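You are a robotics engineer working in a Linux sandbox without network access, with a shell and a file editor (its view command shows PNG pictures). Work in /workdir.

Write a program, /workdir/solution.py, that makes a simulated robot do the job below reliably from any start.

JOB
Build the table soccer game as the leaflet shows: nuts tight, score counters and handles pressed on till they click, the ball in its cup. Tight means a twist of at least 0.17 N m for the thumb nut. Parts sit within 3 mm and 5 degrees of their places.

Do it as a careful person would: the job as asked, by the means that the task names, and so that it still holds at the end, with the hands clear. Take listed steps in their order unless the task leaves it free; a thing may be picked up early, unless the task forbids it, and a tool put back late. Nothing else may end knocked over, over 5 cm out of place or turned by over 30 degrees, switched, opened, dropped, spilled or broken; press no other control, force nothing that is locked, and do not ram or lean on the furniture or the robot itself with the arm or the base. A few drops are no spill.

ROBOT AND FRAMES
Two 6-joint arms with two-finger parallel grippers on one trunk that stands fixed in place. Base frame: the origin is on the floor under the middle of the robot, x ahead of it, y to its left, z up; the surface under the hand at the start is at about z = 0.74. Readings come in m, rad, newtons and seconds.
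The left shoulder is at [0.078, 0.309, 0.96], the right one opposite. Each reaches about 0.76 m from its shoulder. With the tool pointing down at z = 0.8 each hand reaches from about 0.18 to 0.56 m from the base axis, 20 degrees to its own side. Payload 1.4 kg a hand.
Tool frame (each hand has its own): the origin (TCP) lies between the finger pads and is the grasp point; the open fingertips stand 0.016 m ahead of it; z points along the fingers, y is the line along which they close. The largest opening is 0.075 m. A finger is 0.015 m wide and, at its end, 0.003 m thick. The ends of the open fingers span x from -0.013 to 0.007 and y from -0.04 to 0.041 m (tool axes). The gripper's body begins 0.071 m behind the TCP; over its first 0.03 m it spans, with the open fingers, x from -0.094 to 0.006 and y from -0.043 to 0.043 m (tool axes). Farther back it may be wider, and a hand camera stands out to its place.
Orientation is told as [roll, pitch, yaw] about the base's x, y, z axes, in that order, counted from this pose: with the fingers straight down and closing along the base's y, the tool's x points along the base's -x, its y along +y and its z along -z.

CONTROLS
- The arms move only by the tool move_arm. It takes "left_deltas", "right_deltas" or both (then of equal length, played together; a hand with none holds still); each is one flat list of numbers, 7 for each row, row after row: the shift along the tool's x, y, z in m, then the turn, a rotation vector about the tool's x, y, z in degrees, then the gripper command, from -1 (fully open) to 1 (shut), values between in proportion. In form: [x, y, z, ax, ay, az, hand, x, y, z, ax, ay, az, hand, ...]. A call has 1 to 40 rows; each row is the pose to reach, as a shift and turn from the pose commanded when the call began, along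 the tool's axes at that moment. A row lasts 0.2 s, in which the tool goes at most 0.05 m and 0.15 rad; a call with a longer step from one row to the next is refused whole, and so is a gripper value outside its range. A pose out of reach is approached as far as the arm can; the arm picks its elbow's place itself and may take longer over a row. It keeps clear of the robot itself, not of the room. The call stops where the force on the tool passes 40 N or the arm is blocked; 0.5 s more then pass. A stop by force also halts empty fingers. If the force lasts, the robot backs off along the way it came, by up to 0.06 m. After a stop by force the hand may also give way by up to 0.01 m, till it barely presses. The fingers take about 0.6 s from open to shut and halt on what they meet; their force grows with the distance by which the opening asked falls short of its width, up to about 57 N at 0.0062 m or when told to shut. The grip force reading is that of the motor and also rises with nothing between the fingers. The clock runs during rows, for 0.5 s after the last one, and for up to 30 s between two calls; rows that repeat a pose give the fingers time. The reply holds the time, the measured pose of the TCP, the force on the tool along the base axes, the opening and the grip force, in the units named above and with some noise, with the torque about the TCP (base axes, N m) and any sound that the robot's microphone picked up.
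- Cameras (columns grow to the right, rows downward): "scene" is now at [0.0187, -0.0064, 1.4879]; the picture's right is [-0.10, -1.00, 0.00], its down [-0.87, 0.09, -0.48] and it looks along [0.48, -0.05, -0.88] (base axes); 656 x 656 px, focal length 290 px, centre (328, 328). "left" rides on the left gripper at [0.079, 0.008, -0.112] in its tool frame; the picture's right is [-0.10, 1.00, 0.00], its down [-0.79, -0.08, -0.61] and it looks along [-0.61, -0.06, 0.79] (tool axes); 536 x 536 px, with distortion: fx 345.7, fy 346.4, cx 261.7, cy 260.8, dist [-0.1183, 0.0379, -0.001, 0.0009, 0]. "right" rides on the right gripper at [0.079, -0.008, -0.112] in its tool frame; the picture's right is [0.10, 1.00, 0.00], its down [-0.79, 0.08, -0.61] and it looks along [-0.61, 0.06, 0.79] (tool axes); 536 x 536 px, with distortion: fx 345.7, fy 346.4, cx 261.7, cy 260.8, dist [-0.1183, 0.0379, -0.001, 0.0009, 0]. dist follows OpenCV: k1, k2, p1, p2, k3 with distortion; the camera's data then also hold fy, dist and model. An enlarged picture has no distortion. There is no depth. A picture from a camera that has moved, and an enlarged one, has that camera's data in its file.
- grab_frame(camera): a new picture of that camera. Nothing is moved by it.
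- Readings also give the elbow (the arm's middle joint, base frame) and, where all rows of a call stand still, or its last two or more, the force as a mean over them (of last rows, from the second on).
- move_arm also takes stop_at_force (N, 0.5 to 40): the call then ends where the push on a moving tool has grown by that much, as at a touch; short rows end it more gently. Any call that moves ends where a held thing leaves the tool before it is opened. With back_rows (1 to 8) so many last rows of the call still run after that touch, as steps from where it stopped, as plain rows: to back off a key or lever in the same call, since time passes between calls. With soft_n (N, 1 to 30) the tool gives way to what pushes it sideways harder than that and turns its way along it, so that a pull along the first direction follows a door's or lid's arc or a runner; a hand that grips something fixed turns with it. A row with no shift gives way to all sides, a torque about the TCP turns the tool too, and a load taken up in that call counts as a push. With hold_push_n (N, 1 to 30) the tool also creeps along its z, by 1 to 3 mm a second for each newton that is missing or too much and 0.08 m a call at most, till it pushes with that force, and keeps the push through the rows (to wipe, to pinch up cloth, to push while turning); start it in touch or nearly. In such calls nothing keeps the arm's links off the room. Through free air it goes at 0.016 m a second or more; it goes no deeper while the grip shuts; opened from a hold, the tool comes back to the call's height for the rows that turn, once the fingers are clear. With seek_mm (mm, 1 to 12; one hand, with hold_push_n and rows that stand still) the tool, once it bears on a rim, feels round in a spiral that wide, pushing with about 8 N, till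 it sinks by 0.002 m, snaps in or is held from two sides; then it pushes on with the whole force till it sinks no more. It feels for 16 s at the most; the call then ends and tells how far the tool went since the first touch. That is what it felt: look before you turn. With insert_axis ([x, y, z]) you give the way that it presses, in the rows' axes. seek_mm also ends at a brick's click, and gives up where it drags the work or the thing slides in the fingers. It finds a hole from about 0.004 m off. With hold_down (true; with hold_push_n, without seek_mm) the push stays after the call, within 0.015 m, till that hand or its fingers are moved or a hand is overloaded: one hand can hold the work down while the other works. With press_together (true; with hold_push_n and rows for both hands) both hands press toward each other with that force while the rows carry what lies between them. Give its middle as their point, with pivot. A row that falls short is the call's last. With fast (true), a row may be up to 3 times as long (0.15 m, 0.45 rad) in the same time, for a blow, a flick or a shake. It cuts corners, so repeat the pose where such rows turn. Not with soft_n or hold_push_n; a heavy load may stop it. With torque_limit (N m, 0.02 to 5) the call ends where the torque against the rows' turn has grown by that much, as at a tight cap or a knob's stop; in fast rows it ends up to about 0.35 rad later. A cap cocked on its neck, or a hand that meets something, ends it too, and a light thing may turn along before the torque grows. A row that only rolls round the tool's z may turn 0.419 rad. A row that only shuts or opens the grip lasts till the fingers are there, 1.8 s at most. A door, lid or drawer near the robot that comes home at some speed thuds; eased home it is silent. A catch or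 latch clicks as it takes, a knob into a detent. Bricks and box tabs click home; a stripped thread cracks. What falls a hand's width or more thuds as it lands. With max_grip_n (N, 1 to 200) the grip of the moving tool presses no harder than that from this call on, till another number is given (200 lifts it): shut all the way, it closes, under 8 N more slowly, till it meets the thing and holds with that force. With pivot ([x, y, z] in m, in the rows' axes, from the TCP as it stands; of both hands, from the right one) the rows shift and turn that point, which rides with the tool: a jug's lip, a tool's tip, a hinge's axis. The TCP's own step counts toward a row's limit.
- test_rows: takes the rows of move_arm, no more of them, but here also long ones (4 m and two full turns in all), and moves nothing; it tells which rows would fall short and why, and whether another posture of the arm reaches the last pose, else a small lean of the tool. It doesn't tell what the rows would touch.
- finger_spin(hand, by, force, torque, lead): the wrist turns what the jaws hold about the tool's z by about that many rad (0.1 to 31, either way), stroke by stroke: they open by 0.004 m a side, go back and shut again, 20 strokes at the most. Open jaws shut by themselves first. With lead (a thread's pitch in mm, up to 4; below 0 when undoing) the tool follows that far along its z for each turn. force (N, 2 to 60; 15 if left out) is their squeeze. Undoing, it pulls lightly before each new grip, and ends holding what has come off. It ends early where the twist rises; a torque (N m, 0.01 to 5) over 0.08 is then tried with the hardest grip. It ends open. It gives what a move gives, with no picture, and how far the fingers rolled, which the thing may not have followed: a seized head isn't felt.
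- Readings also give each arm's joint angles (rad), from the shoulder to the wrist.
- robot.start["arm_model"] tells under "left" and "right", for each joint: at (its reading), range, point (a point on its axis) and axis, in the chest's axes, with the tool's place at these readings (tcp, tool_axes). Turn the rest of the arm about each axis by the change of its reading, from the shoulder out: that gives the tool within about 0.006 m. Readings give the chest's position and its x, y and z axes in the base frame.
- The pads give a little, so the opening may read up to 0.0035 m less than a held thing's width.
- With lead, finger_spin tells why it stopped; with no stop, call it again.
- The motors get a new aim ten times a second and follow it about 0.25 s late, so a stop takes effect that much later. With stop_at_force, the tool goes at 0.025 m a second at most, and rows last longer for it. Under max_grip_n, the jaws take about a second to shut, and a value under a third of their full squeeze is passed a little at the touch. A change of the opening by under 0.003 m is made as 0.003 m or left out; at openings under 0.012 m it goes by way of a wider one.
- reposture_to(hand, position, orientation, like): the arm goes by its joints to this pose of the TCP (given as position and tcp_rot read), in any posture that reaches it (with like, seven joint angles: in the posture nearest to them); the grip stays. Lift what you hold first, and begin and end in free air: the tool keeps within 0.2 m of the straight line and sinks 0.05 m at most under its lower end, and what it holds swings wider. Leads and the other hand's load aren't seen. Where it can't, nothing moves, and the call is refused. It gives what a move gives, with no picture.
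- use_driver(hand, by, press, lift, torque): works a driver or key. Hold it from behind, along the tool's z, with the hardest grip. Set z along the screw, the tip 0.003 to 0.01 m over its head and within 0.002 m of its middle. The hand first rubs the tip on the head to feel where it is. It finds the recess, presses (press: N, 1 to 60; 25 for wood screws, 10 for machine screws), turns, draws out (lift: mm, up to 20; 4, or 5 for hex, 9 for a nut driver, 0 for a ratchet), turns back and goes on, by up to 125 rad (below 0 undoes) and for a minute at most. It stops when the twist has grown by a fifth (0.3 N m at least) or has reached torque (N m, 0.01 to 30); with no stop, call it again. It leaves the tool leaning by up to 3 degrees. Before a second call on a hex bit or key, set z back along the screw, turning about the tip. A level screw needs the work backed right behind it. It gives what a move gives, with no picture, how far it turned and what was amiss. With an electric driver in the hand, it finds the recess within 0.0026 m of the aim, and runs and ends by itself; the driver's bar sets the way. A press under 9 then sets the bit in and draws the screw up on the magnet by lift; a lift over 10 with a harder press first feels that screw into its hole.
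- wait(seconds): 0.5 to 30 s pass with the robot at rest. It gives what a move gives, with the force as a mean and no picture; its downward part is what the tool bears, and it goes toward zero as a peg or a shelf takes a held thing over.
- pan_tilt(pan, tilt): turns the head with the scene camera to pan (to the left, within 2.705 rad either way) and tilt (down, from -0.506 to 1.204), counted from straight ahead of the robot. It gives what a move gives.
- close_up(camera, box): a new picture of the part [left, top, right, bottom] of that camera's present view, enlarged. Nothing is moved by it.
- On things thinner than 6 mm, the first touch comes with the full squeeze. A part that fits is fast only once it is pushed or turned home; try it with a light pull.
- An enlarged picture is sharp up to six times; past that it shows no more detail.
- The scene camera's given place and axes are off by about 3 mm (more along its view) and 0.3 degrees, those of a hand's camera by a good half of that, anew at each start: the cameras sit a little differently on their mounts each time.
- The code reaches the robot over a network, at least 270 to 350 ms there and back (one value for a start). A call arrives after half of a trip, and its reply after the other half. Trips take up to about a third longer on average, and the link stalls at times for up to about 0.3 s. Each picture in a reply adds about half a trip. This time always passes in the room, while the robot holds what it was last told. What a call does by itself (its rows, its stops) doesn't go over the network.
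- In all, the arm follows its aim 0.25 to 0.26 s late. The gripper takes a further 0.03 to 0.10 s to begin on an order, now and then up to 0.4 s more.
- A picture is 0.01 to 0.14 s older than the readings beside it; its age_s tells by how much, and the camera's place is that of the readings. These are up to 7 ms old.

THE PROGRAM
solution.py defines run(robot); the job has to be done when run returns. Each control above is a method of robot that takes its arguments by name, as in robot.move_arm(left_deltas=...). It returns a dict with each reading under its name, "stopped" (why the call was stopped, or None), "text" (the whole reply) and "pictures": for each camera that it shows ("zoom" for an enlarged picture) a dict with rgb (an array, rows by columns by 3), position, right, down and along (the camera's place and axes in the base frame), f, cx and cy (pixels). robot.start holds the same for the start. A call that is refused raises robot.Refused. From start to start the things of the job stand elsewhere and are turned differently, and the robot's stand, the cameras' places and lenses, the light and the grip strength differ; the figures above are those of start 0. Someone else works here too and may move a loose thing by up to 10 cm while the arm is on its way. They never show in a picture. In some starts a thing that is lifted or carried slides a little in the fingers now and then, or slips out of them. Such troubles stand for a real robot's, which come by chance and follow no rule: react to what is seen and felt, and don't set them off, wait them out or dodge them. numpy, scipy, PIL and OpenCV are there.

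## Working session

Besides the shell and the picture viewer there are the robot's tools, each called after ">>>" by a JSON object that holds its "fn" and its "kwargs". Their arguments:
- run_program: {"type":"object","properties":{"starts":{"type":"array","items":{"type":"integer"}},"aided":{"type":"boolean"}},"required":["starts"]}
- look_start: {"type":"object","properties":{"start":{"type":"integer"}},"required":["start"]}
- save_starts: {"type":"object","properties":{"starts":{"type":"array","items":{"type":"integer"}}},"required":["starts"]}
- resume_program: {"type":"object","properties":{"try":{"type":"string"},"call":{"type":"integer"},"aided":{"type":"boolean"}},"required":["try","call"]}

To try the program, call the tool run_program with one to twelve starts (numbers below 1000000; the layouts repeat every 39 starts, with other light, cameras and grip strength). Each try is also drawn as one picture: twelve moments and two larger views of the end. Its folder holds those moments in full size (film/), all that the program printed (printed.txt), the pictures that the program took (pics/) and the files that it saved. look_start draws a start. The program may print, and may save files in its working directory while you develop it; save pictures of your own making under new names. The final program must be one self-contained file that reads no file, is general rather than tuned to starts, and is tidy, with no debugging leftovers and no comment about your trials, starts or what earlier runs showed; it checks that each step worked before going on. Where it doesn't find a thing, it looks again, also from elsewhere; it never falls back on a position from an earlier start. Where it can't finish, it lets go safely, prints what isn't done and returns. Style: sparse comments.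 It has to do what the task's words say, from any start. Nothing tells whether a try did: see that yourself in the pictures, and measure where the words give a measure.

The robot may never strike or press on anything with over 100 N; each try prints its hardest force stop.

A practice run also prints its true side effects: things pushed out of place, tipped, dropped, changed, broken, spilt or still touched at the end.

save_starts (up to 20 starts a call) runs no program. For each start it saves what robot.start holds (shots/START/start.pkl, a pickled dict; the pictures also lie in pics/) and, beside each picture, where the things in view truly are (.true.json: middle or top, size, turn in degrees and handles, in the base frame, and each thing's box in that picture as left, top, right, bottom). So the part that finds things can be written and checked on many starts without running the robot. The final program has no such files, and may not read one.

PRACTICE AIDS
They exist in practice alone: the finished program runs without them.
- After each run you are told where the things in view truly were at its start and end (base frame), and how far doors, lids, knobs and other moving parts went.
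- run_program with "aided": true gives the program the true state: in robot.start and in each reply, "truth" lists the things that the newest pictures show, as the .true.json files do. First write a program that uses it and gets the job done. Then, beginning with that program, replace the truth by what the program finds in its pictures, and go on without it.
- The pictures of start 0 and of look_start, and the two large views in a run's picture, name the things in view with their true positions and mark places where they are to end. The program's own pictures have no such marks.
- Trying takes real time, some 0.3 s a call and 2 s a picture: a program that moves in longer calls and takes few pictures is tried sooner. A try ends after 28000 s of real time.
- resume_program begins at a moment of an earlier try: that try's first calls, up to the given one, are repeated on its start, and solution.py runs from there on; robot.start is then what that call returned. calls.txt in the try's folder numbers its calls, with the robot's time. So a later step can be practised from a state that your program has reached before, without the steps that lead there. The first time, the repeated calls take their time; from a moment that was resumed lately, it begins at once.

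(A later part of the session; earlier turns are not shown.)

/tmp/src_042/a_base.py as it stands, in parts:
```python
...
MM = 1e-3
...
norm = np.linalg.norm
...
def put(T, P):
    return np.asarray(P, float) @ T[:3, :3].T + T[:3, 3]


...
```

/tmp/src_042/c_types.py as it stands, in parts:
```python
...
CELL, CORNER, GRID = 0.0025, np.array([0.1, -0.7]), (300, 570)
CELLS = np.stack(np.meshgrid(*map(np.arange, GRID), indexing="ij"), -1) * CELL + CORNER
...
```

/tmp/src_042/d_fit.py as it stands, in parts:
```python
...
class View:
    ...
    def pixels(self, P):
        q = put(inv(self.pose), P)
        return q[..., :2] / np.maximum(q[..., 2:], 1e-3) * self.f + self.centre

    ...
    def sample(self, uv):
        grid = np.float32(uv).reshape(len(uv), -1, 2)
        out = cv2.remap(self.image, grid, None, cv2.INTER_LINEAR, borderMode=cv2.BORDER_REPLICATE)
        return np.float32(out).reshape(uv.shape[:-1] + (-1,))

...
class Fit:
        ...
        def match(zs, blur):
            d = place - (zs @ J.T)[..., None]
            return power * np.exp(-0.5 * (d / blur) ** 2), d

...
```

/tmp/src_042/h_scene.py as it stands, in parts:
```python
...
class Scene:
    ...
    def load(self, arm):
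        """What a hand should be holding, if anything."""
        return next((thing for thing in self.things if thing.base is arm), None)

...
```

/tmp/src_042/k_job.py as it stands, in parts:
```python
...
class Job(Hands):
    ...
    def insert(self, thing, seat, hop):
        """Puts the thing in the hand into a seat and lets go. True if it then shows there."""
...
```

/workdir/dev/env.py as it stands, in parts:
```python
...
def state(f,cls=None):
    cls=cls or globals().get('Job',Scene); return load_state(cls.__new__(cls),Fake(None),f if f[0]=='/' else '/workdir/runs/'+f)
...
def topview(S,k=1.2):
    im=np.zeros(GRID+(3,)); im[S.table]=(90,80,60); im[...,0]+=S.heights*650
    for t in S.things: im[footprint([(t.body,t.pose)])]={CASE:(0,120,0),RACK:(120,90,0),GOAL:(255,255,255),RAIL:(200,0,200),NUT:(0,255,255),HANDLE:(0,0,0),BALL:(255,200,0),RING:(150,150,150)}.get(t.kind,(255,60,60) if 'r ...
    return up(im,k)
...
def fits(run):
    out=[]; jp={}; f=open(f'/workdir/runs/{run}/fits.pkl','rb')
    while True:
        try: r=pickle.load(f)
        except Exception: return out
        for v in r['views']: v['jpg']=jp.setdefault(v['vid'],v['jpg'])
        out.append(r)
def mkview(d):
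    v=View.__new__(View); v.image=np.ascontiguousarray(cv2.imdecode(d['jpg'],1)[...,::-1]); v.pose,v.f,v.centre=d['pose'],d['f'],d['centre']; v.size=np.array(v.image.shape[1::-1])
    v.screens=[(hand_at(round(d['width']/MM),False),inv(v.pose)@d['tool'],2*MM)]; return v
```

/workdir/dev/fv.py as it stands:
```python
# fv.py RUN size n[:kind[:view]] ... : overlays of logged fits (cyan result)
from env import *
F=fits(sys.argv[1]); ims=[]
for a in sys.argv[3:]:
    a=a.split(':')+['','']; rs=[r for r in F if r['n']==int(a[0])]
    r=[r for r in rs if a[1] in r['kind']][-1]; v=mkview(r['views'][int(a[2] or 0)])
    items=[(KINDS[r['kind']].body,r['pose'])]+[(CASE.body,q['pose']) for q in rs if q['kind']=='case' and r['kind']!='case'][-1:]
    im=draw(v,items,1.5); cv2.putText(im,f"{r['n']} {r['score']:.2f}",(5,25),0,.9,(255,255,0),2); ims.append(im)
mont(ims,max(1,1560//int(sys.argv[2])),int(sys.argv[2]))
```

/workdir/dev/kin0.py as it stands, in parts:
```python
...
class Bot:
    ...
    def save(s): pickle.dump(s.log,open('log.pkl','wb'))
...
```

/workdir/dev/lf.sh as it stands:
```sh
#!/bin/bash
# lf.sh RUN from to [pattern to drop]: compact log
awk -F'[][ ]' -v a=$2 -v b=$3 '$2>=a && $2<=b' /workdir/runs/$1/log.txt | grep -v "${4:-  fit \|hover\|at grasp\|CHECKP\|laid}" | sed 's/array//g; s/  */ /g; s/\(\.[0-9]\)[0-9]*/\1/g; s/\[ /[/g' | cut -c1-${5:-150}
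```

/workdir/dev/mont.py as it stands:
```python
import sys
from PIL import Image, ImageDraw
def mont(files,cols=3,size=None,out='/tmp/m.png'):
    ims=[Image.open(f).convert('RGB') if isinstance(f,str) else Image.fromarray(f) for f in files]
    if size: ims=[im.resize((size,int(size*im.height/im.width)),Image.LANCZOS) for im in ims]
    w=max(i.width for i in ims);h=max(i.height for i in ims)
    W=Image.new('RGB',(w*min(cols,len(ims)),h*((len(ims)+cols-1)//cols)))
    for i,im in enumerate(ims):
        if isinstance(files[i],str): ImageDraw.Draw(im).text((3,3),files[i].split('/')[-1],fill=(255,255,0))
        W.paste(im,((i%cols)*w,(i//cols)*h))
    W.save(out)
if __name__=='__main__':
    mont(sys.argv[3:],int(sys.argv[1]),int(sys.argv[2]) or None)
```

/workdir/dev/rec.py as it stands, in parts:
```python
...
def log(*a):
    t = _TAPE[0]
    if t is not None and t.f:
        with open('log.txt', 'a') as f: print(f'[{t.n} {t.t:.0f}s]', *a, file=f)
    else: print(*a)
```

View /workdir/runs/042_start11/film.png

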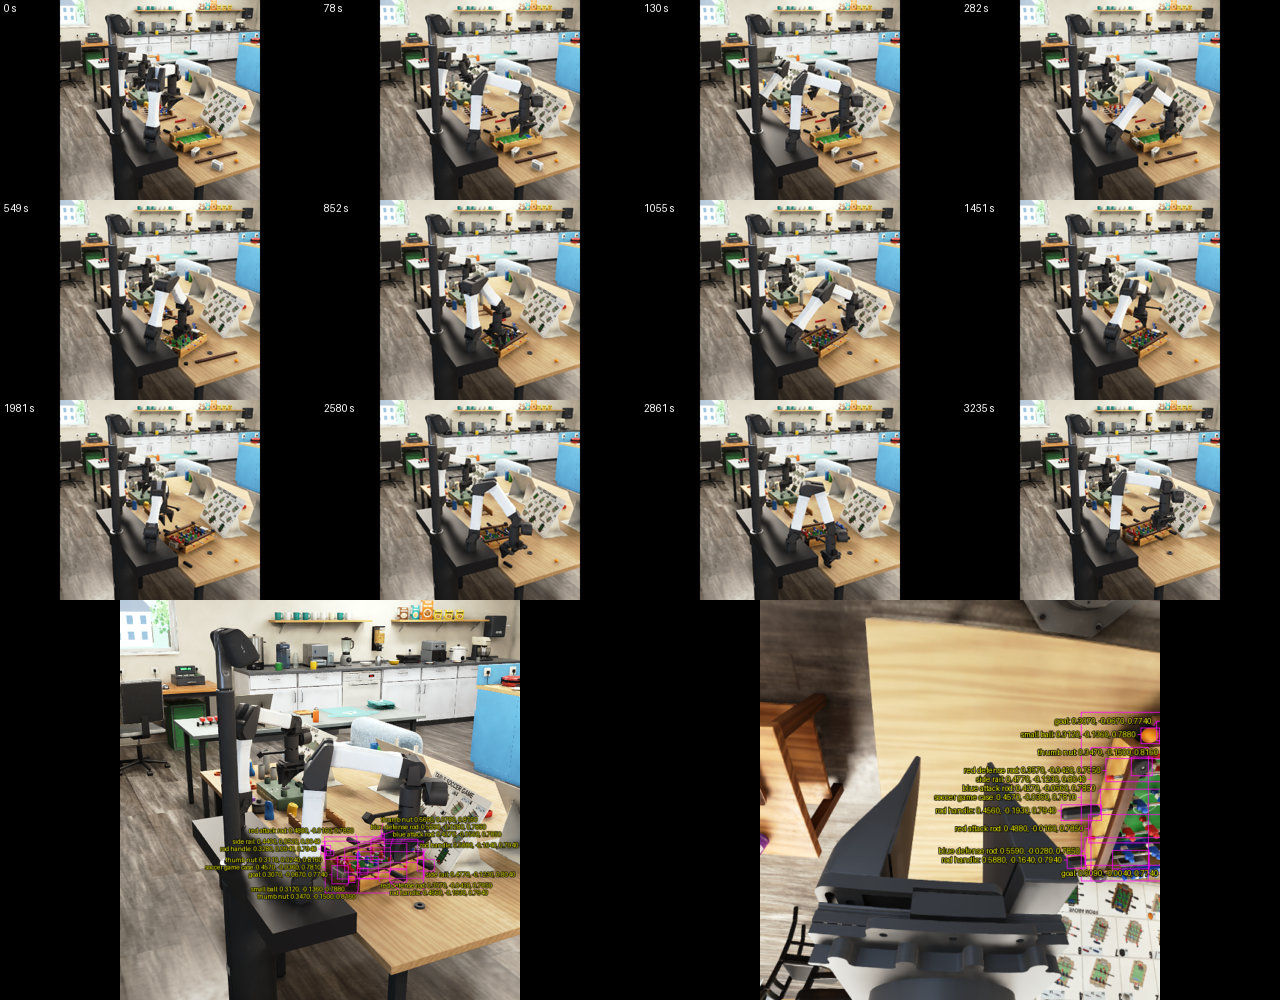

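```bash
cd /workdir/dev; ./lf.sh 042_start12 1180 1260 'hover\|CHECKP\|laid' 170 | head -120
```

```text
[1187 2490s] fit case [0.2 -1.5 -0.0 -0.0 0.2 -0.1] 0.9 = 0.9 0.8 503
[1187 2490s] case off [-1.4 -1.8 0. 0. 0. 0.2]
[1187 2490s] route handle 2 hops 6.4 right 18 checks [295. 270.] tilts 35.0 35.0
[1187 2490s] route handle 2 hops 6.5 right 30 checks [325. 255.] tilts 35.0 35.0
[1187 2490s] route handle 1 hops 2.2 left 8 checks [277.8 103.7] tilts 7.0 7.0
[1187 2490s] route handle 1 hops 2.2 left 8 checks [277.8 103.7] tilts 7.0 7.0
[1190 2502s] fit handle [-2.1 0.5 -0.0 0. -0.0 -0.5] 0.9 = 0.9 0.9 82
[1190 2502s] face handle 1.0 False
[1190 2502s] route handle 2 hops 6.5 right 12 checks [310. 255.] tilts 35.0 35.0
[1190 2502s] route handle 2 hops 6.4 right 26 checks [310. 255.] tilts 35.0 35.0
[1190 2502s] route handle 1 hops 2.2 left 8 checks [277.8 103.7] tilts 7.0 7.0
[1190 2502s] route handle 1 hops 2.2 left 8 checks [277.8 103.7] tilts 7.0 7.0
[1192 2509s] fit handle [0.7 0.2 -0.3 0.0 0.0 0.2] 1.0 = 0.9 0.9 85
[1195 2515s] fit handle [1.9 -0.4 -0.1 0.0 0.1 0.3 ] 0.9 = 0.9 0.9 88
[1196 2522s] at grasp [0.3 -1.5 0.6 -0.0 0.3 0.0]
[1198 2524s] width 19.2 20.0 [0.3 -1.2 0.5 -0.0 0.3 0.0]
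[1201 2530s] fit case [-0.0 -1.1 1.5 0.1 0.0 0.0] 0.8 = 0.8 0.5 40
[1201 2530s] fit handle [0.0 -0.9 0.2 -0.2 0.0 -0.0] 0.8 = 0.7 0.9 59
[1204 2535s] fit case [0.2 0.3 -0.3 0.0 -0.0 -0. ] 0.8 = 0.9 0.5 46
[1204 2535s] fit handle [0.0 -0.8 0.2 -0.1 0.0 -0.1] 0.9 = 0.8 0.9 65
[1204 2535s] peck 0 sunk -5.4 track [-2.6 1.1 -1.5] off [-2.2 25.8 -1.1 0.0 0.5 -0.6]
[1207 2540s] fit case [-0.3 -0.2 0.2 -0.0 -0. -0.0] 0.8 = 0.8 0.6 45
[1207 2540s] fit handle [0.0 -0.8 0.2 -0.1 0.0 -0.1] 0.9 = 0.8 0.9 65
[1207 2540s] peck 0 sunk -4.3 track [-1.3 -0.1 -0.6] off [0.0 24.8 -0.5 0.2 0.0 0.0]
[1210 2546s] fit case [-0.4 -0.6 0.5 0.0 0.0 -0.0] 0.7 = 0.8 0.4 48
[1210 2546s] fit handle [0.0 -0.8 0.2 -0.1 0.0 -0.1] 0.9 = 0.8 0.9 65
[1210 2546s] peck 8 sunk -3.3 track [-1.9 0.7 0.0] off [-0.7 23.7 -0.6 2.1 0.4 0.4]
[1213 2552s] fit case [-0.0 -0.1 0.1 -0.0 -0. -0.0] 0.8 = 0.9 0.5 49
[1213 2552s] fit handle [0.0 -0.8 0.2 -0.1 0.0 -0.0] 0.9 = 0.8 0.9 64
[1213 2552s] peck 8 sunk -3.2 track [-0.5 1.4 0.2 ] off [0.4 23.6 -0.2 2.2 -0.0 0.4]
[1216 2558s] fit case [-0.1 -0.0 0.1 -0.0 0. 0.0] 0.8 = 0.9 0.5 51
[1216 2558s] fit handle [0.0 -0.8 0.2 -0.1 0.0 -0.1] 0.9 = 0.8 0.9 64
[1216 2558s] peck 8 sunk -3.4 track [-0.6 1.5 0. ] off [0.3 23.8 -0.1 2.2 0.2 0.3]
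[1219 2564s] fit case [-0.0 -0. -0.0 -0. -0. 0. ] 0.8 = 0.9 0.5 49
[1219 2564s] fit handle [0.0 -0.8 0.2 -0.1 0.0 -0.1 ] 0.9 = 0.8 0.9 64
[1219 2564s] peck 8 sunk -3.2 track [-0.6 1.7 -0.0] off [0.7 23.6 0.5 2.3 0.1 0.4]
[1222 2570s] fit case [-0.0 0. -0.1 0.0 0. -0.0] 0.8 = 0.8 0.6 48
[1222 2570s] fit handle [0.0 -0.8 0.2 -0.1 0.0 -0.1 ] 0.9 = 0.8 0.9 65
[1222 2570s] peck 8 sunk -3.2 track [-0.1 1.8 0.0] off [-0.5 23.7 -0.4 2.2 0.0 0.5 ]
[1225 2576s] fit case [-0.2 -0.0 -0.1 -0.0 0.0 -0.0] 0.8 = 0.8 0.5 45
[1225 2576s] fit handle [0.0 -0.8 0.2 -0.1 0.0 -0.0] 0.9 = 0.8 0.9 64
[1225 2576s] peck 8 sunk -3.4 track [0.0 1.5 -0.4] off [2.1 23.8 -1.3 2.2 -0.1 0.5]
[1228 2582s] fit case [0.1 -0.0 0.2 0.0 -0.0 0.0] 0.8 = 0.8 0.5 47
[1228 2582s] fit handle [0.0 -0.8 0.2 -0.1 0.0 -0.0] 0.9 = 0.8 0.9 64
[1228 2582s] peck 8 sunk -3.3 track [0.3 1.3 -0.2] off [0.7 23.7 1.3 2.2 0.1 0.4]
[1231 2588s] fit case [0.0 0.1 -0.1 -0.0 -0.0 0. ] 0.8 = 0.9 0.5 48
[1231 2588s] fit handle [0.0 -0.8 0.2 -0.1 0.0 -0.0] 0.9 = 0.8 0.9 64
[1231 2588s] peck 8 sunk -3.3 track [0.3 1.7 0.8 ] off [0.2 23.8 -1.0 2.3 0.1 0.5]
[1234 2594s] fit case [-0.1 -0.1 -0.0 -0.0 0.0 0.0] 0.8 = 0.9 0.5 47
[1234 2594s] fit handle [0.0 -0.8 0.2 -0.2 0.0 -0.0] 0.9 = 0.8 0.9 65
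[1234 2594s] peck 8 sunk -3.3 track [0.3 1.4 0.0] off [3.1 23.7 0.4 2.2 -0.0 0.6]
[1237 2600s] fit case [-0. 0.0 0.0 -0.0 0.0 0.0] 0.8 = 0.8 0.5 47
[1237 2600s] fit handle [0.0 -0.8 0.2 -0.2 0.0 -0.0] 0.9 = 0.8 0.9 65
[1237 2600s] peck 8 sunk -3.3 track [-1.1 1.5 -0.3] off [-2.3 23.8 0.5 2.3 0.0 0.3]
[1240 2606s] fit case [0.0 -0.0 -0.1 -0. 0.0 0.0] 0.8 = 0.9 0.5 46
[1240 2606s] fit handle [0.0 -0.8 0.2 -0.2 0.0 -0.0] 0.9 = 0.8 0.9 62
[1240 2606s] peck 8 sunk -3.4 track [0.5 1.6 0.7] off [2.3 23.8 -1.8 2.1 0.1 0.4]
[1243 2612s] fit case [0.1 -0.0 -0.0 0.0 -0.0 -0.0] 0.8 = 0.9 0.5 50
[1243 2612s] fit handle [0.0 -0.8 0.2 -0.1 0.0 -0.0] 0.9 = 0.8 0.9 65
[1243 2612s] peck 8 sunk -3.4 track [-0.3 1.4 -0.4] off [1.0 23.8 2. 2.1 0.0 0.4]
[1246 2618s] fit case [-0.0 0.0 -0.1 0.0 -0. -0. ] 0.8 = 0.9 0.5 51
[1246 2618s] fit handle [0.0 -0.8 0.2 -0.1 0.0 -0.0] 0.9 = 0.8 0.9 65
[1246 2618s] peck 8 sunk -3.4 track [-0.1 1.6 -0.0] off [-1.8 23.8 -1.7 2.2 0.1 0.5 ]
[1249 2624s] fit case [0.0 -0.1 0.2 0.0 -0.0 0.0] 0.8 = 0.9 0.5 50
[1249 2624s] fit handle [0.0 -0.8 0.2 -0.2 0.0 -0.0] 0.9 = 0.8 0.9 65
[1249 2624s] peck 8 sunk -3.5 track [-0.0 1.5 0.0] off [3.9 23.9 -0.9 2.2 0.1 0.5]
[1252 2629s] TROUBLE it did not go in
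[1256 2639s] fit handle [0.0 -0.7 0.4 -0.0 0.0 0.0] 0.9 = 0.8 0.9 41
```

```bash
cd /workdir/dev; for s in 10 12 13; do echo == $s; ./lf.sh 042_start$s 1100 2600 'CHECKP' 120 | grep "face\|TROUBLE\|DONE\|found\|heard\|width 1\|width 6\|width 2[0-9].[0-9] 20" | grep -v stroke | tr '\n' ' ' | sed 's/TROUBLE/\nTROUBLE/g; s/DONE/\nDONE/g' | cut -c1-420; echo; done; OMP_NUM_THREADS=1 python3 fv.py 042_start12 520 1190 1216:handle 1216:handle:1
```

```text
== 10
[1122 2500s] width 15.5 15.0 [1.1 0.2 0.3 -0.3 0.1 0.0] [1146 2554s] width 15.5 15.0 [0.5 0.7 -0.3 -0.4 0.1 -0.0] [1175 2612s] width 15.5 15.0 [1. 0.3 -0.4 -0.0 0.2 0.0] [1229 2737s] width 13.0 13.8 [0.2 -0.1 0.8 -0.3 -0.2 -0.0] [1250 2775s] heard snap [1256 2782s] 
DONE red score counter [1258 2794s] face handle -1.0 False [1266 2817s] width 19.0 20.0 [1.2 -0.1 0.6 -0.2 0.1 -0.0] [1299 2890s] heard snap [1319 2936s] width 19.4 20.0 [0.1 1.0 1.1 -0.1 -0.2 -0.0] [1332 2954s] 
DONE handle of the blue attack rod [1335 2968s] face handle -1.0 True [1345 2996s] width 19.3 20.0 [0.8 0.0 0.9 0.6 0.6 -0.6] [1362 3041s] width 19.3 20.0 [0.8 -0.0 1.0 -1.0 0.5 -0.6] [1412 3147s] 
TROUBLE it did not click [1427 3186s] width 15.1 15.0 [-0.6 -0.1 0.8 -0.0 0.0 -0.2] [1461 3255s] heard snap [1484 3308s] width 20.2 20.0 [0.7 -0.6 0.4 0.7 -0.3 -0.6] [1507 3352s] width 20.2 20.0 [1.5 -0.7 1.0 1.1 -0.3 -0.6] [1540 3410s] width 20.2 20.0 [-0.5 -0.0 0.2 1.2 -0.0 -0.4] [1553 3427s] 
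DONE handle of the red attack rod [1556 3441s] face handle 1.0 False [1565 3463s] width 19.3 20.0 [2.1 -0.2 1.7 -0.1 0.3 -0.2] [1582 3511s] width 19.3 20.0 [-0.3 0.9 0.6 -1.1 0.4 -0.6] [1637 3623s] 
TROUBLE it did not go in [1657 3672s] width 20.2 20.0 [0.3 -1.7 0.5 0.7 1.1 -0.6 ] [1714 3784s] 
TROUBLE it did not go in [1734 3832s] width 19.3 20.0 [-0.5 -1.1 0.5 0.5 0.7 -0.4] [1788 3940s] 
TROUBLE it did not go in [1809 3995s] width 15.5 15.0 [0.1 0.6 0.0 -0.2 0.0 0.1] [1831 4044s] width 15.5 15.0 [0.3 0.9 0.0 -0.1 0.0 0.1] [1853 4094s] width 15.5 15.0 [0.3 0.2 0.2 -0.1 0.3 -0.0] [1875 4144s] width 15.5 15.0 [0.5 0.1 0.1 -0.2 0.0 -0.1] [1897 4193s] width 15.5 15.0 [0.8 0.6 0.2 -0.1 0.0 0.1] [1912 4219s] 
TROUBLE it cannot be brought to its place [1923 4251s] width 15.5 15.0 [-0.7 0.6 -0.3 -0.1 0.2 0.3] [1951 4307s] width 15.5 15.0 [-0.6 0.5 -0.0 -0.1 0. 0.1] [1975 4358s] width 15.5 15.0 [0.9 0.7 1.1 -0.1 0.0 0.3 ] [1999 4408s] width 15.5 15.0 [1.0 0.4 0.3 -0.2 0.0 0.0] [2023 4458s] width 15.5 15.0 [0.3 0.4 -0.4 -0.0 0.0 -0. ] [2049 4512s] width 19.0 20.0 [0.0 -0.7 0.3 -0.8 0.4 -0.9] [2085 4578s] found handle [298.9 1
TROUBLE it cannot be pressed [2128 4690s] heard thud [2169 4791s] 
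TROUBLE a handle was not found [2180 4823s] width 15.5 15.0 [-0.4 1.0 0.5 -0.2 -0.0 -0.0] [2205 4874s] width 15.5 15.0 [-0.7 0.7 -0.5 -0.0 -0.0 0.0] [2230 4925s] width 15.5 15.0 [0.3 0.6 -0.3 -0.4 0.0 0.2] [2255 4980s] width 15.5 15.0 [0.5 0.8 0.0 -0.3 -0.1 0.0] 

== 12
[1102 2302s] heard snap [1108 2308s] 
DONE red score counter [1117 2339s] width 19.2 20.0 [2.3 0.6 3.3 -0.1 0.4 0.0] [1131 2374s] width 19.2 20.0 [1.2 1.2 1.2 -0.2 0.4 0.2] [1147 2414s] width 19.2 20.0 [0.2 0.6 1.4 -0.0 -0.0 -0.0] [1163 2454s] width 15.6 15.0 [0.7 0.0 0.1 0.2 0.2 0.1] [1190 2502s] face handle 1.0 False [1198 2524s] width 19.2 20.0 [0.3 -1.2 0.5 -0.0 0.3 0.0] [1252 2629s] 
TROUBLE it did not go in [1272 2678s] width 19.2 20.0 [0.8 -1.0 0.5 -0.1 0.0 0.0] [1326 2784s] 
TROUBLE it did not go in [1346 2832s] width 19.2 20.0 [-1.2 -1.6 0.7 0.0 0.1 0.0] [1397 2931s] 
TROUBLE it did not go in [1417 2978s] width 15.2 15.0 [0.4 -0.1 0.6 0.0 0.1 0.2] [1439 3026s] width 19.2 20.0 [-0.9 -0.7 0.2 0.1 0.2 0.1] [1490 3124s] 
TROUBLE it did not go in [1510 3173s] width 19.2 20.0 [0.2 -1.9 -0.7 0.0 -0.0 0.2] [1564 3279s] 
TROUBLE it did not go in [1584 3328s] width 15.2 15.0 [0.1 -0.3 1.4 0.2 0.0 0.4 ] [1605 3374s] width 15.6 15.0 [-0.6 0.4 -0.2 -0.0 0.1 0.2] [1625 3419s] width 15.6 15.0 [1.0 0.1 0.1 0.1 0.2 0.2] [1645 3464s] width 15.2 15.0 [0.2 0.1 -0.0 0.1 0.3 0.2] [1665 3509s] width 15.6 15.0 [0.2 0.3 -0.3 0.1 0.2 0.2] [1685 3554s] width 19.2 20.0 [1.2 -0.9 -0.2 0.0 -0.2 0.0] [1739 3659s] 
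TROUBLE it did not go in [1760 3714s] width 15.6 15.0 [-0.0 0.3 -0.5 0.2 0.0 0.3] [1780 3758s] width 15.6 15.0 [0.3 0.1 -0.1 0.1 0.2 0.2] [1800 3802s] width 15.2 15.0 [0.5 0.5 0.4 0.1 0.2 0.2] [1820 3847s] width 15.6 15.0 [-0.3 0.1 -0.1 0.2 0.2 0.2] [1841 3893s] width 15.2 15.0 [0.7 -0.5 1.2 0.0 0.1 0.2] [1855 3923s] face handle 1.0 True [1863 3949s] width 19.2 20.0 [-0.7 -1.2 1.2 0.1 0.0 -0.1] [1915 4054s] 
TROUBLE it did not go in [1936 4109s] width 15.2 15.0 [0.6 0.1 0.5 0.2 -0. 0.1] [1957 4155s] width 15.6 15.0 [0.0 0.2 0.1 0.1 -0.0 0.2] [1977 4199s] width 15.6 15.0 [0.6 0.0 -0.3 0.2 -0. 0.2] [1997 4244s] width 15.6 15.0 [0.3 0.0 -0.4 0.2 -0.0 0.1] [2018 4290s] width 15.1 15.0 [1.5 -0.1 2.7 -0.0 0.1 0.2 ] [2038 4335s] width 19.2 20.0 [-1.1 -0.3 0.6 -0.0 0.1 -0.2] [2090 4440s] 
TROUBLE it did not go in [2111 4499s] width 15.6 15.0 [0.0 -0.0 0.1 0.2 0.2 0.1] [2131 4543s] width 15.6 15.0 [0. 0.2 -0. 0.3 0.2 0.2 ] [2151 4587s] width 15.2 15.0 [0.2 -0.0 0.1 0.2 0.2 0.1] [2171 4632s] width 15.6 15.0 [0. 0.5 0.0 0.3 0.3 0.3] [2191 4676s] width 15.2 15.0 [1.0 -0.3 0.8 0.1 0.2 0.3] [2213 4726s] width 19.2 20.0 [-0.1 0.5 0.5 0.0 0.2 0.0] [2249 4798s] heard snap [2269 4845s] width 19.5 20.0 [-0.0 0.5
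DONE handle of the red defense rod [2305 4907s] face handle -1.0 True [2313 4932s] width 19.2 20.0 [0.6 -0.1 0.0 0.3 -0.0 -0.0] [2353 5011s] heard snap 

== 13
[1118 2109s] 
DONE thumb nut [1131 2148s] found thumb nut [612.1 60.6 746. ] 0 0.5 [1363 2522s] 
DONE thumb nut [1405 2630s] width 13.0 13.8 [0.6 -0.1 0.1 0.1 -0.1 0.1] [1426 2668s] heard snap [1433 2675s] 
DONE blue score counter [1442 2710s] width 19.2 20.0 [0.2 0.4 0.1 0.0 -0.1 0.0] [1457 2746s] width 19.0 20.0 [0.0 0.6 -0.9 0.1 -0.2 0.1] [1473 2792s] width 15.6 15.0 [0.2 0.1 0.2 0.4 0.2 -0.1] [1532 2922s] width 13.0 13.8 [0.3 1.1 -0.0 -0.0 0.2 -0.0] [1569 2990s] heard snap [1575 2996s] 
DONE red score counter [1578 3010s] face handle 1.0 False [1586 3035s] width 19.0 20.0 [0.6 -0.8 0.3 0.2 -0.0 -0.0] [1637 3132s] 
TROUBLE it did not go in [1655 3172s] width 19.0 20.0 [-0.2 0.2 0.3 -0.0 -0.1 -0.0] [1706 3270s] 
TROUBLE it did not go in [1724 3314s] width 19.0 20.0 [-0.2 0.5 -0.0 -0.2 -0.2 0.0] [1738 3354s] width 19.2 20.0 [-0.6 0.7 -0.0 -0.0 0.0 -0.1] [1790 3459s] 
TROUBLE it did not go in [1811 3510s] width 19.5 20.0 [-1.4 2.4 0.6 -0.0 -0.0 -0. ] [1826 3550s] width 61.4 62.0 [0.6 0.9 0.9 -0.1 0.0 0.2] [1842 3593s] width 15.2 15.0 [0.8 0.1 0.8 -0.4 0.0 -0.0] [1863 3636s] width 19.2 20.0 [-0.9 1.2 -1.0 -0.2 0.3 -0.2] [1917 3740s] 
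TROUBLE it did not go in [1930 3771s] face handle 1.0 True [1938 3794s] width 19.2 20.0 [0.4 -1.5 -0.0 0.2 0.1 -0.3] [1976 3868s] heard snap [1996 3916s] width 19.5 20.0 [-0.2 -0.3 -0.5 0.2 -0.0 -0.4] [2009 3932s] 
DONE handle of the blue attack rod [2012 3945s] face handle 1.0 True [2020 3970s] width 19.0 20.0 [-0.2 -0.2 0.0 -0.3 0.1 -0.0] [2059 4050s] heard snap [2080 4097s] width 19.2 20.0 [0.1 0.4 -0.4 0.0 0.1 0.0] [2101 4136s] width 19.2 20.0 [0.7 0.2 0.5 0.0 0.0 -0.0] [2114 4153s] 
DONE handle of the red attack rod [2116 4161s] face handle 1.0 False [2124 4182s] width 19.5 20.0 [1.0 -0.2 -0.1 0.2 0.0 -0.0] [2138 4214s] width 19.2 20.0 [0.8 -0.5 0.2 0.1 0.1 -0.0] [2170 4274s] heard snap [2191 4322s] width 19.2 20.0 [-0.9 -0.0 -0.0 -0.0 -0.0 0.2] [2205 4343s] 
DONE handle of the red defense rod [2213 4364s] width 19.2 20.0 [0.9 -0.2 -0.0 0.1 0.1 -0.0] [2268 4472s] 
TROUBLE it did not go in [2286 4513s] width 19.2 20.0 [1.6 0.6 0.5 0.1 0.2 -0.2] [2340 4617s] 
TROUBLE it did not go in [2358 4658s] width 19.2 20.0 [0.0 0.0 0.1 -0.1 -0.1 -0.4 ] [2372 4697s] width 19.0 20.0 [0.0 0.4 -0.2 -0.2 -0.0 -0.4] [2427 4804s] 
TROUBLE it did not go in [2446 4852s] width 15.6 15.0 [0.0 0.0 -0.6 0.0 0.2 -0.1] [2466 4892s] width 19.2 20.0 [-0.6 -0. -0.5 -0.0 0.1 -0.0] [2520 4996s] 
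TROUBLE it did not go in 
```

View /tmp/m.png

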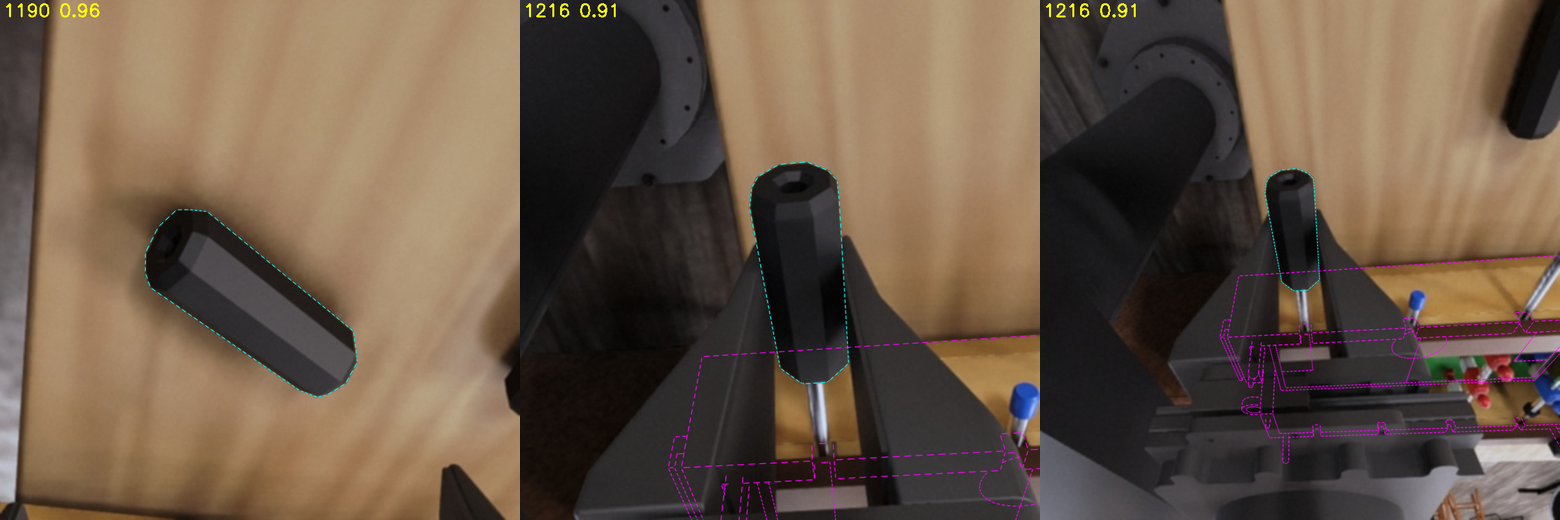

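```bash
cd /workdir/dev; cat > faces.py <<'E'
from env import *
import re
out=[]
for d in sorted(glob.glob('/workdir/runs/04[0-2]_start*')):
    run=os.path.basename(d)
    if not os.path.exists(d+'/fits.pkl'): continue
    ns={int(m[1]):(float(m[2]),m[3]) for l in open(d+'/log.txt',errors='ignore') for m in [re.match(r'\[(\d+) .*face handle (\S+) (\S+)',l)] if m}
    if not ns: continue
    F=fits(run)
    for n,(end,said) in ns.items():
        rs=[r for r in F if r['n']==n and r['kind']=='handle']
        if rs: out.append((run,n,end,said,rs[-1]))
pickle.dump(out,open('/tmp/faces.pkl','wb')); print(len(out))
E
OMP_NUM_THREADS=1 python3 faces.py; cat > /tmp/t3.py <<'E'
import sys; sys.path.insert(0,'/workdir/dev')
from env import *
out=pickle.load(open('/tmp/faces.pkl','rb')); ims=[]
for k,(run,n,end,said,r) in enumerate(out):
    v=mkview(r['views'][0]); g=np.linspace(-11,11,110)
    P=np.dstack([np.tile(g,(110,1)),np.full((110,110),31*end),-np.tile(g,(110,1)).T])*MM
    a=v.sample(v.pixels(put(r['pose'],P))).mean(2); m=np.median(a[35:75,20:90])
    im=np.uint8(np.clip((a/(m+1))*110,0,255)); im=np.dstack([im]*3).copy()
    cv2.putText(im,f'{k} {said[0]} {m:.0f}',(1,12),0,.42,(255,60,0),1); ims.append(im)
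mont(ims,13,118)
E
OMP_NUM_THREADS=1 python3 /tmp/t3.py
```

```text
44
```

View /tmp/m.png

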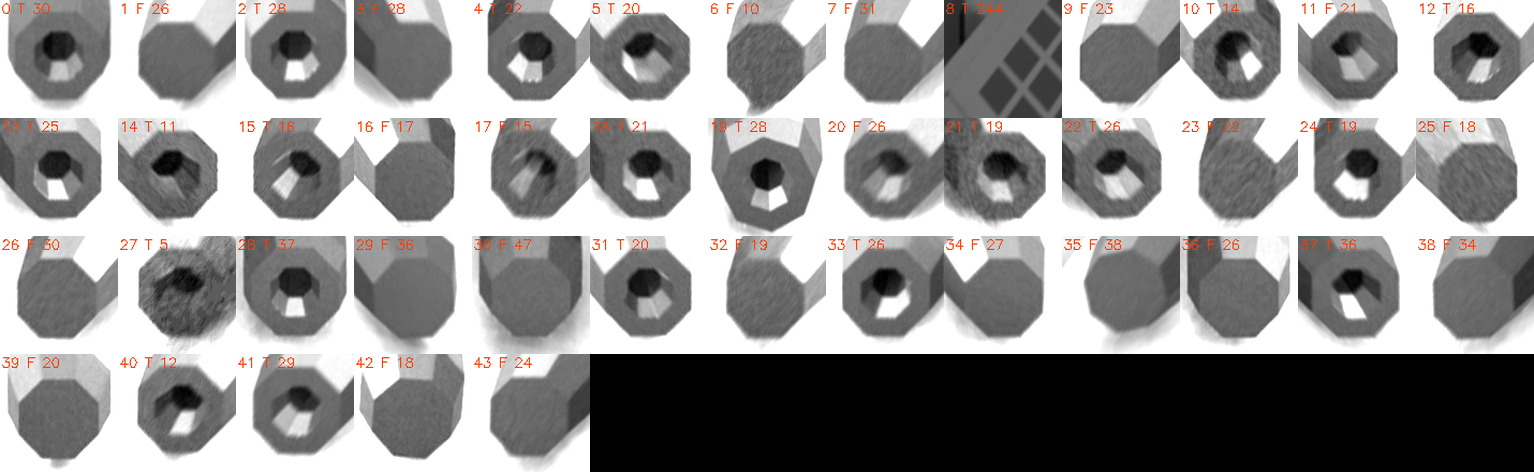

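```bash
cd /workdir/dev; cat > /tmp/t3.py <<'E'
import sys; sys.path.insert(0,'/workdir/dev')
from env import *
out=pickle.load(open('/tmp/faces.pkl','rb')); res=[]
for k,(run,n,end,said,r) in enumerate(out):
    v=mkview(r['views'][0]); g=np.arange(-6,6.1,0.5)
    P=np.array([(x,31*end,z) for z in g for x in g])*MM
    a=v.sample(v.pixels(put(r['pose'],P))).mean(1).reshape(25,25); b=cv2.GaussianBlur(a,(0,0),1.5)
    disc=norm(P[:,::2],axis=1).reshape(25,25)
    res.append((round(float((b[disc<.004].min()+1)/(np.median(b)+1)),2),k,said[0]))
print(sorted(res))
E
OMP_NUM_THREADS=1 python3 /tmp/t3.py; ./lf.sh 042_start13 2110 2222 'hover\|CHECKP\|laid\|fit case\|peck\|press\|poke' 130 | grep -v "route.*[2-9] hops" | head -40;  ./lf.sh 042_start13 1575 2520 xx 100 | grep "face\|TROUBLE\|DONE\|route handle 1 hops" | uniq | head -5
```

```text
[(0.1, 33, 'T'), (0.13, 12, 'T'), (0.13, 37, 'T'), (0.15, 19, 'T'), (0.17, 40, 'T'), (0.18, 14, 'T'), (0.18, 21, 'T'), (0.2, 0, 'T'), (0.2, 10, 'T'), (0.24, 18, 'T'), (0.25, 5, 'T'), (0.26, 31, 'T'), (0.28, 24, 'T'), (0.29, 2, 'T'), (0.29, 13, 'T'), (0.29, 15, 'T'), (0.29, 22, 'T'), (0.32, 11, 'F'), (0.32, 41, 'T'), (0.33, 27, 'T'), (0.33, 28, 'T'), (0.34, 17, 'F'), (0.35, 20, 'F'), (0.38, 4, 'T'), (0.61, 8, 'T'), (0.93, 6, 'F'), (0.93, 23, 'F'), (0.93, 32, 'F'), (0.93, 34, 'F'), (0.94, 1, 'F'), (0.94, 16, 'F'), (0.95, 25, 'F'), (0.95, 29, 'F'), (0.95, 39, 'F'), (0.96, 7, 'F'), (0.96, 26, 'F'), (0.96, 35, 'F'), (0.96, 36, 'F'), (0.96, 38, 'F'), (0.96, 43, 'F'), (0.97, 3, 'F'), (0.97, 9, 'F'), (0.97, 30, 'F'), (0.98, 42, 'F')]
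[2114 4153s] fit red attack rod [0.2 0.6 -0.0 -0.1 2.7 0.2] 0.8 = 0.7 0.9 212
[2114 4153s] fit red attack rod [0.2 0.5 0.1 -0.0 2.7 0.3] 0.8 = 0.7 0.9 211
[2114 4153s] seated red attack rod [0.2 0.6 -0.0 -0.1 2.7 0.2] 0.8
[2114 4153s] DONE handle of the red attack rod
[2116 4161s] fit handle [0.0 -1.6 -0.0 -0.2 -0.0 0.1] 0.9 = 0.9 0.9 85
[2116 4161s] face handle 1.0 False
[2118 4168s] fit handle [-1.3 -0.6 -0.2 -0.0 -0.0 -0.3] 0.8 = 0.7 0.9 67
[2121 4173s] fit handle [1.4 0.3 -0.3 0.0 0.0 0.2] 0.8 = 0.7 0.9 70
[2122 4180s] at grasp [0.5 0.1 -0.5 0.1 0. 0.1 ]
[2124 4182s] width 19.5 20.0 [1.0 -0.2 -0.1 0.2 0.0 -0.0]
[2126 4187s] fit handle [-1.2 0.3 -0.1 0.2 -0.7 -0.5] 0.9 = 0.8 0.9 41
[2130 4194s] route handle 1 hops 2.2 left 8 checks [299.5 107.5] tilts 7.0 7.0
[2132 4199s] fit handle [-0.2 -1.7 -0.0 -0.2 -0.1 0.4 ] 0.9 = 0.9 0.9 84
[2135 4205s] fit handle [0. 1.1 -0.3 -0.1 -0.0 0.2] 0.9 = 0.9 0.9 88
[2136 4212s] at grasp [0.7 -0.6 0.3 0.0 0.2 -0.1]
[2138 4214s] width 19.2 20.0 [0.8 -0.5 0.2 0.1 0.1 -0.0]
[2141 4218s] fit handle [-1.1 0.6 -0.6 -0.0 -0.1 -0.0] 0.8 = 0.8 0.9 62
[2144 4223s] fit handle [-1.2 0.6 -0.6 0.0 -0.1 -0.0] 0.9 = 0.8 0.9 66
[2147 4228s] fit handle [-1.2 0.6 -0.6 0.1 -0.1 -0.0] 0.9 = 0.8 0.9 67
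[2147 4228s] slide 10.9 [-0.7 10.9 -0.2 0.1 -0.0 0.0]
[2148 4232s] slide -1.5 [-0.5 -1.5 -0.9 -0.3 0.3 -0.0]
[2153 4236s] fit handle [1.3 -1.6 -0.3 -2.5 0.9 -0.4] 0.9 = 0.9 0.9 129
[2153 4236s] fit handle [1.2 -1.9 -0.7 -2.7 0.9 -0.4] 0.9 = 0.9 0.9 129
[2153 4236s] seated handle of the red defense rod [1.3 -1.6 -0.3 -2.5 0.9 -0.4] 0.9
[2170 4274s] heard snap
[2182 4297s] route handle 1 hops 2.1 left 8 checks [295.3 120.2] tilts 7.0 7.0
[2185 4306s] fit handle [1.6 -5.0 0.2 -0.3 0.2 0.2] 0.9 = 0.9 0.9 83
[2188 4312s] fit handle [1.2 1.6 -0.5 -0.1 0.3 0.4] 0.9 = 0.9 0.9 87
[2189 4319s] at grasp [-1.0 -0.1 -0.1 -0.1 -0.0 0.1]
[2191 4322s] width 19.2 20.0 [-0.9 -0.0 -0.0 -0.0 -0.0 0.2]
[2205 4343s] fit red defense rod [-0.1 -0.5 -0.0 -0.1 4.6 0.3] 0.7 = 0.5 0.9 165
[2205 4343s] fit red defense rod [-0.1 -0.5 -0.3 -0.4 6.4 0.3] 0.7 = 0.5 0.9 166
[2205 4343s] seated red defense rod [-0.1 -0.5 -0.0 -0.1 4.6 0.3] 0.7
[2205 4343s] DONE handle of the red defense rod
[2205 4343s] route handle 1 hops 2.2 right 16 checks [480.8 -192.4] tilts 7.0 7.0
[2207 4349s] fit handle [-0.4 -0.0 -0.2 0.0 0. 0.0] 0.8 = 0.7 0.9 66
[2210 4355s] fit handle [0.6 2.1 -0.3 0.1 -0.1 0.3] 0.8 = 0.7 0.9 65
[2211 4362s] at grasp [1.2 -0.1 -0.5 0.1 0.1 -0.1]
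[2213 4364s] width 19.2 20.0 [0.9 -0.2 -0.0 0.1 0.1 -0.0]
[2217 4375s] fit handle [0.1 -0.2 -0.2 -0.3 -0.0 -0.2] 0.9 = 0.8 0.9 63
[1575 2996s] DONE red score counter
[1575 2996s] route handle 1 hops 2.0 right 4 checks [399. -186.6] tilts 0.0 0.0
[1578 3010s] face handle 1.0 False
[1578 3010s] route handle 1 hops 2.0 right 4 checks [399. -186.6] tilts 0.0 0.0
[1637 3132s] TROUBLE it did not go in
```

```bash
cd /workdir/dev; OMP_NUM_THREADS=1 python3 fv.py 042_start10 390 1556 1600:handle 1600:handle:1 1680:handle 2>&1 | tail -3; ./lf.sh 042_start10 1362 1412 'hover\|CHECKP\|laid' 190 | grep -v "  *fit" | cut -c1-200
```

```text
    r=[r for r in rs if a[1] in r['kind']][-1]; v=mkview(r['views'][int(a[2] or 0)])
      ~~~~~~~~~~~~~~~~~~~~~~~~~~~~~~~~~~~~^^^^
IndexError: list index out of range
[1362 3041s] width 19.3 20.0 [0.8 -0.0 1.0 -1.0 0.5 -0.6]
[1369 3058s] peck 0 sunk -4.1 track [6.9 0.5 -3.1] off [8.7 24.6 -3.2 -0.6 0.2 0.4]
[1372 3062s] peck 0 sunk -3.2 track [1.4 -0.0 -1.7] off [2.4 23.7 -1.2 -0.3 0.2 0.3]
[1375 3067s] peck 0 sunk -2.6 track [1.1 -0.9 -0.0] off [1.9 23.1 0.0 -0.3 -0. -0.2]
[1378 3073s] peck 8 sunk 8.1 track [0.4 -8.5 -0.2] off [1.2 12.4 -0.1 0.0 -0.0 0.1]
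[1378 3073s] slide 12.4 [1.2 12.4 -0.1 0.0 -0.0 0.1]
[1379 3077s] slide 2.0 [1.6 1.9 -0.9 0.1 1.1 0.6]
[1384 3082s] seated handle of the red attack rod [2.6 2.6 -1.6 -3.8 6.2 -1.7] 0.9
[1389 3098s] poke right 36 [-0.0 -1.4 -0.3]
[1393 3108s] poke left 30 [1.8 0.6 -7. ]
[1394 3112s] poke left 30 [0.4 0.1 -1.0]
[1395 3114s] press 1.0 [(([-0.7, 1.0, 0.4]), [0.0, 0.8, -0.8]), (([2.9, -0.8, -4.5]), [-1.8, 0.0, 0.7])]
[1396 3116s] press 2.0 [(([-0.8, 1.9, 1.9]), [-0.9, 0.2, -0.4]), (([2.7, -2.3, -3.8]), [1.6, -0.4, -0.9])]
[1397 3117s] press 4.0 [(([-0.2, 5.6, 1.1]), [-0.2, -0.6, 0.7]), (([1.5, -4.0, -4.1]), [1.8, 2.5, -0.1])]
[1398 3118s] press 6.0 [(([0.3, 5.6, -3.1]), [0.8, -5.7, -0.3]), (([1.6, -4.3, -4.0]), [-0.5, 4.7, -0.6])]
[1399 3120s] press 9.0 [(([-1.5, 5.4, -3.9]), [0.7, -8.3, -0.1]), (([2.8, -4.7, -3.8]), [-0.8, 8.1, -0.5])]
[1400 3122s] press 12.0 [(([-4.6, 15.9, -2.4]), [1.0, -5.1, -1.1]), (([-3.5, -31.7, 9.9]), [-0.4, 0.0, -0.9])]
[1412 3147s] TROUBLE it did not click
```

```bash
cd /workdir/dev; ./lf.sh 042_start10 955 1260 '  fit \|hover\|at grasp\|CHECKP\|laid\|press \|peck\|slide\|offer' 150 | head -70; OMP_NUM_THREADS=1 python3 - <<'E'
from env import *
import glob
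fs=sorted(glob.glob('/workdir/runs/042_start10/state*.pkl')); print([os.path.basename(f) for f in fs])
S=state(fs[0]); S2=state(fs[13])
Image.fromarray(np.hstack([topview(S,1.3),topview(S2,1.3)])).save('/tmp/m.png')
print('edge',[ (y,round(float(CELLS[S.table[:,int((y+.7)/CELL)].argmax(),0,0]),3)) for y in (-.4,-.3,-.2,-.1,0,.1,.2,.3)])
E
```

```text
[955 2090s] heard snap
[961 2097s] seated blue score counter [-0.3 0.6 0.0 0.6 0.9 0.2] 0.9
[961 2097s] DONE blue score counter
[961 2097s] stand red score counter 5.2 [430. -40.] 0 [60.5 0.0]
[961 2097s] route handle 1 hops 3.8 right 4 checks [340. -465.] tilts 7.0 7.0
[969 2126s] width 19.0 20.0 [-0.2 -0.4 -0.3 0.1 -0.1 -0.0]
[976 2144s] route handle 1 hops 3.9 right 12 checks [415. -495.] tilts 0.0 0.0
[984 2169s] width 19.0 20.0 [0.5 1.1 2.1 0.2 -0.0 -0.1]
[991 2190s] route handle 1 hops 7.4 right 10 checks [475. -420.] tilts 35.0 35.0
[1000 2214s] width 61.6 62.0 [0.6 1.1 1.0 -0.3 -0.1 -0.1]
[1006 2228s] tow red score counter right [408.5 -63.4 770.1] 15.0 [-58.7 180.7 0. ]
[1011 2244s] heard thud
[1014 2248s] found red score counter [408.3 -46.7 746.9 ] -87 0.4
[1014 2248s] tow red score counter right [409.2 -63.5 770.5] 15.0 [-58.7 180.7 0. ]
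[1019 2270s] towed [3.5 7.3 4.9 -1.5 0.4 -0.2]
[1029 2289s] found red score counter [381.3 108.5 746.9 ] -133 0.5
[1029 2289s] route red score counter 1 hops 4.4 left 4 checks [355. 180.] tilts 0.0 0.0
[1038 2310s] width 22.5 23.7 [0.6 0.2 1.0 -0.1 -0.0 -0.0]
[1044 2321s] route case 1 hops 2.4 right 16 checks [430. -40.] tilts 15.0 15.0
[1054 2350s] width 15.5 15.0 [0.6 0.4 0.1 -0.1 0.2 -0.2]
[1066 2368s] STOPPED move_arm stopped in row 3 (right hand): the force on the tool passed its limit at 40 N (the readings are from after the stop); th
[1074 2380s] case off [-37.2 -34.7 0. 0. 0. 1.1]
[1074 2380s] route handle 1 hops 4.6 left 16 checks [355. 240.] tilts 0.0 0.0
[1083 2406s] width 19.3 20.0 [-0.8 -1.5 1.5 -0.0 -0. -0.3]
[1089 2421s] route case 1 hops 2.4 right 24 checks [430. -40.] tilts 15.0 15.0
[1099 2450s] width 15.5 15.0 [1.2 0.4 0.4 -0.1 0.0 -0.4]
[1105 2459s] STOPPED move_arm stopped in row 4 (right hand): the arm was blocked (hand on something outside); the commanded pose is now the measured o
[1113 2472s] case off [-37.4 -32.2 0. 0. 0. 1.1]
[1113 2472s] route case 1 hops 2.4 right 24 checks [430. -40.] tilts 15.0 15.0
[1122 2500s] width 15.5 15.0 [1.1 0.2 0.3 -0.3 0.1 0.0]
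[1131 2518s] STOPPED move_arm stopped in row 8 (right hand): the arm was blocked (hand on something outside); the commanded pose is now the measured o
[1131 2518s] ['right hand out of reach, approached as far as the arm can: row 7 (row 7: joint 4 at its end (1 is at the shoulder); short by 0.0 m and 
[1137 2527s] case off [-75.1 -93.8 0. 0. 0. -6.6]
[1137 2527s] route case 1 hops 2.4 right 24 checks [430. -40.] tilts 15.0 15.0
[1146 2554s] width 15.5 15.0 [0.5 0.7 -0.3 -0.4 0.1 -0.0]
[1158 2572s] STOPPED move_arm stopped in row 4 (right hand): the arm was blocked (hand on something outside); the commanded pose is now the measured o
[1166 2585s] case off [-37.6 -32.7 0. 0. 0. 0.8]
[1166 2585s] route case 1 hops 2.4 right 24 checks [430. -40.] tilts 15.0 15.0
[1175 2612s] width 15.5 15.0 [1. 0.3 -0.4 -0.0 0.2 0.0]
[1181 2622s] STOPPED move_arm stopped in row 4 (right hand): the arm was blocked (hand on something outside); the commanded pose is now the measured o
[1189 2634s] case off [-37.2 -29.6 0. 0. 0. 1.2]
[1189 2634s] route red score counter 3 hops 12.9 left 80 checks [340. 165.] tilts 0.0 0.0
[1200 2663s] width 22.7 23.7 [0.8 1.5 3.2 0.7 0.6 -0.4]
[1206 2674s] route red score counter 2 hops 10.8 right 14 checks [370. -330.] tilts 30.0 33.0
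[1215 2700s] width 70.7 70.8 [-2.3 -0.0 -0.3 -0.2 -0.2 0.2]
[1221 2715s] route red score counter 1 hops 2.7 right 6 checks [248.8 -72.8] tilts 15.0 15.0
[1229 2737s] width 13.0 13.8 [0.2 -0.1 0.8 -0.3 -0.2 -0.0]
[1250 2775s] heard snap
[1256 2782s] seated red score counter [-0.1 0.3 -0.4 0.3 0.6 -0.0] 0.9
[1256 2782s] DONE red score counter
[1256 2782s] route handle 2 hops 4.3 left 8 checks [340. 135.] tilts 0.0 0.0
[1256 2782s] route handle 1 hops 2.0 right 4 checks [363.9 -214.7] tilts 0.0 0.0
[1256 2782s] route handle 1 hops 2.0 right 4 checks [363.9 -214.7] tilts 0.0 0.0
[1256 2782s] route handle 1 hops 2.0 right 4 checks [363.9 -214.7] tilts 0.0 0.0
[1258 2794s] face handle -1.0 False
[1258 2794s] route handle 2 hops 4.3 left 8 checks [340. 135.] tilts 0.0 0.0
[1258 2794s] route handle 1 hops 2.0 right 4 checks [363.9 -214.7] tilts 0.0 0.0
[1258 2794s] route handle 1 hops 2.0 right 4 checks [363.9 -214.7] tilts 0.0 0.0
[1258 2794s] route handle 1 hops 2.0 right 4 checks [363.9 -214.7] tilts 0.0 0.0
['state0059.pkl', 'state0086.pkl', 'state0168.pkl', 'state0191.pkl', 'state0216.pkl', 'state0265.pkl', 'state0318.pkl', 'state0345.pkl', 'state0369.pkl', 'state0472.pkl', 'state0579.pkl', 'state0734.pkl', 'state0912.pkl', 'state0961.pkl', 'state1256.pkl', 'state1332.pkl', 'state1553.pkl', 'state2270.pkl']
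edge [(-0.4, 0.282), (-0.3, 0.28), (-0.2, 0.277), (-0.1, 0.273), (0, 0.27), (0.1, 0.268), (0.2, 0.265), (0.3, 0.26)]
```

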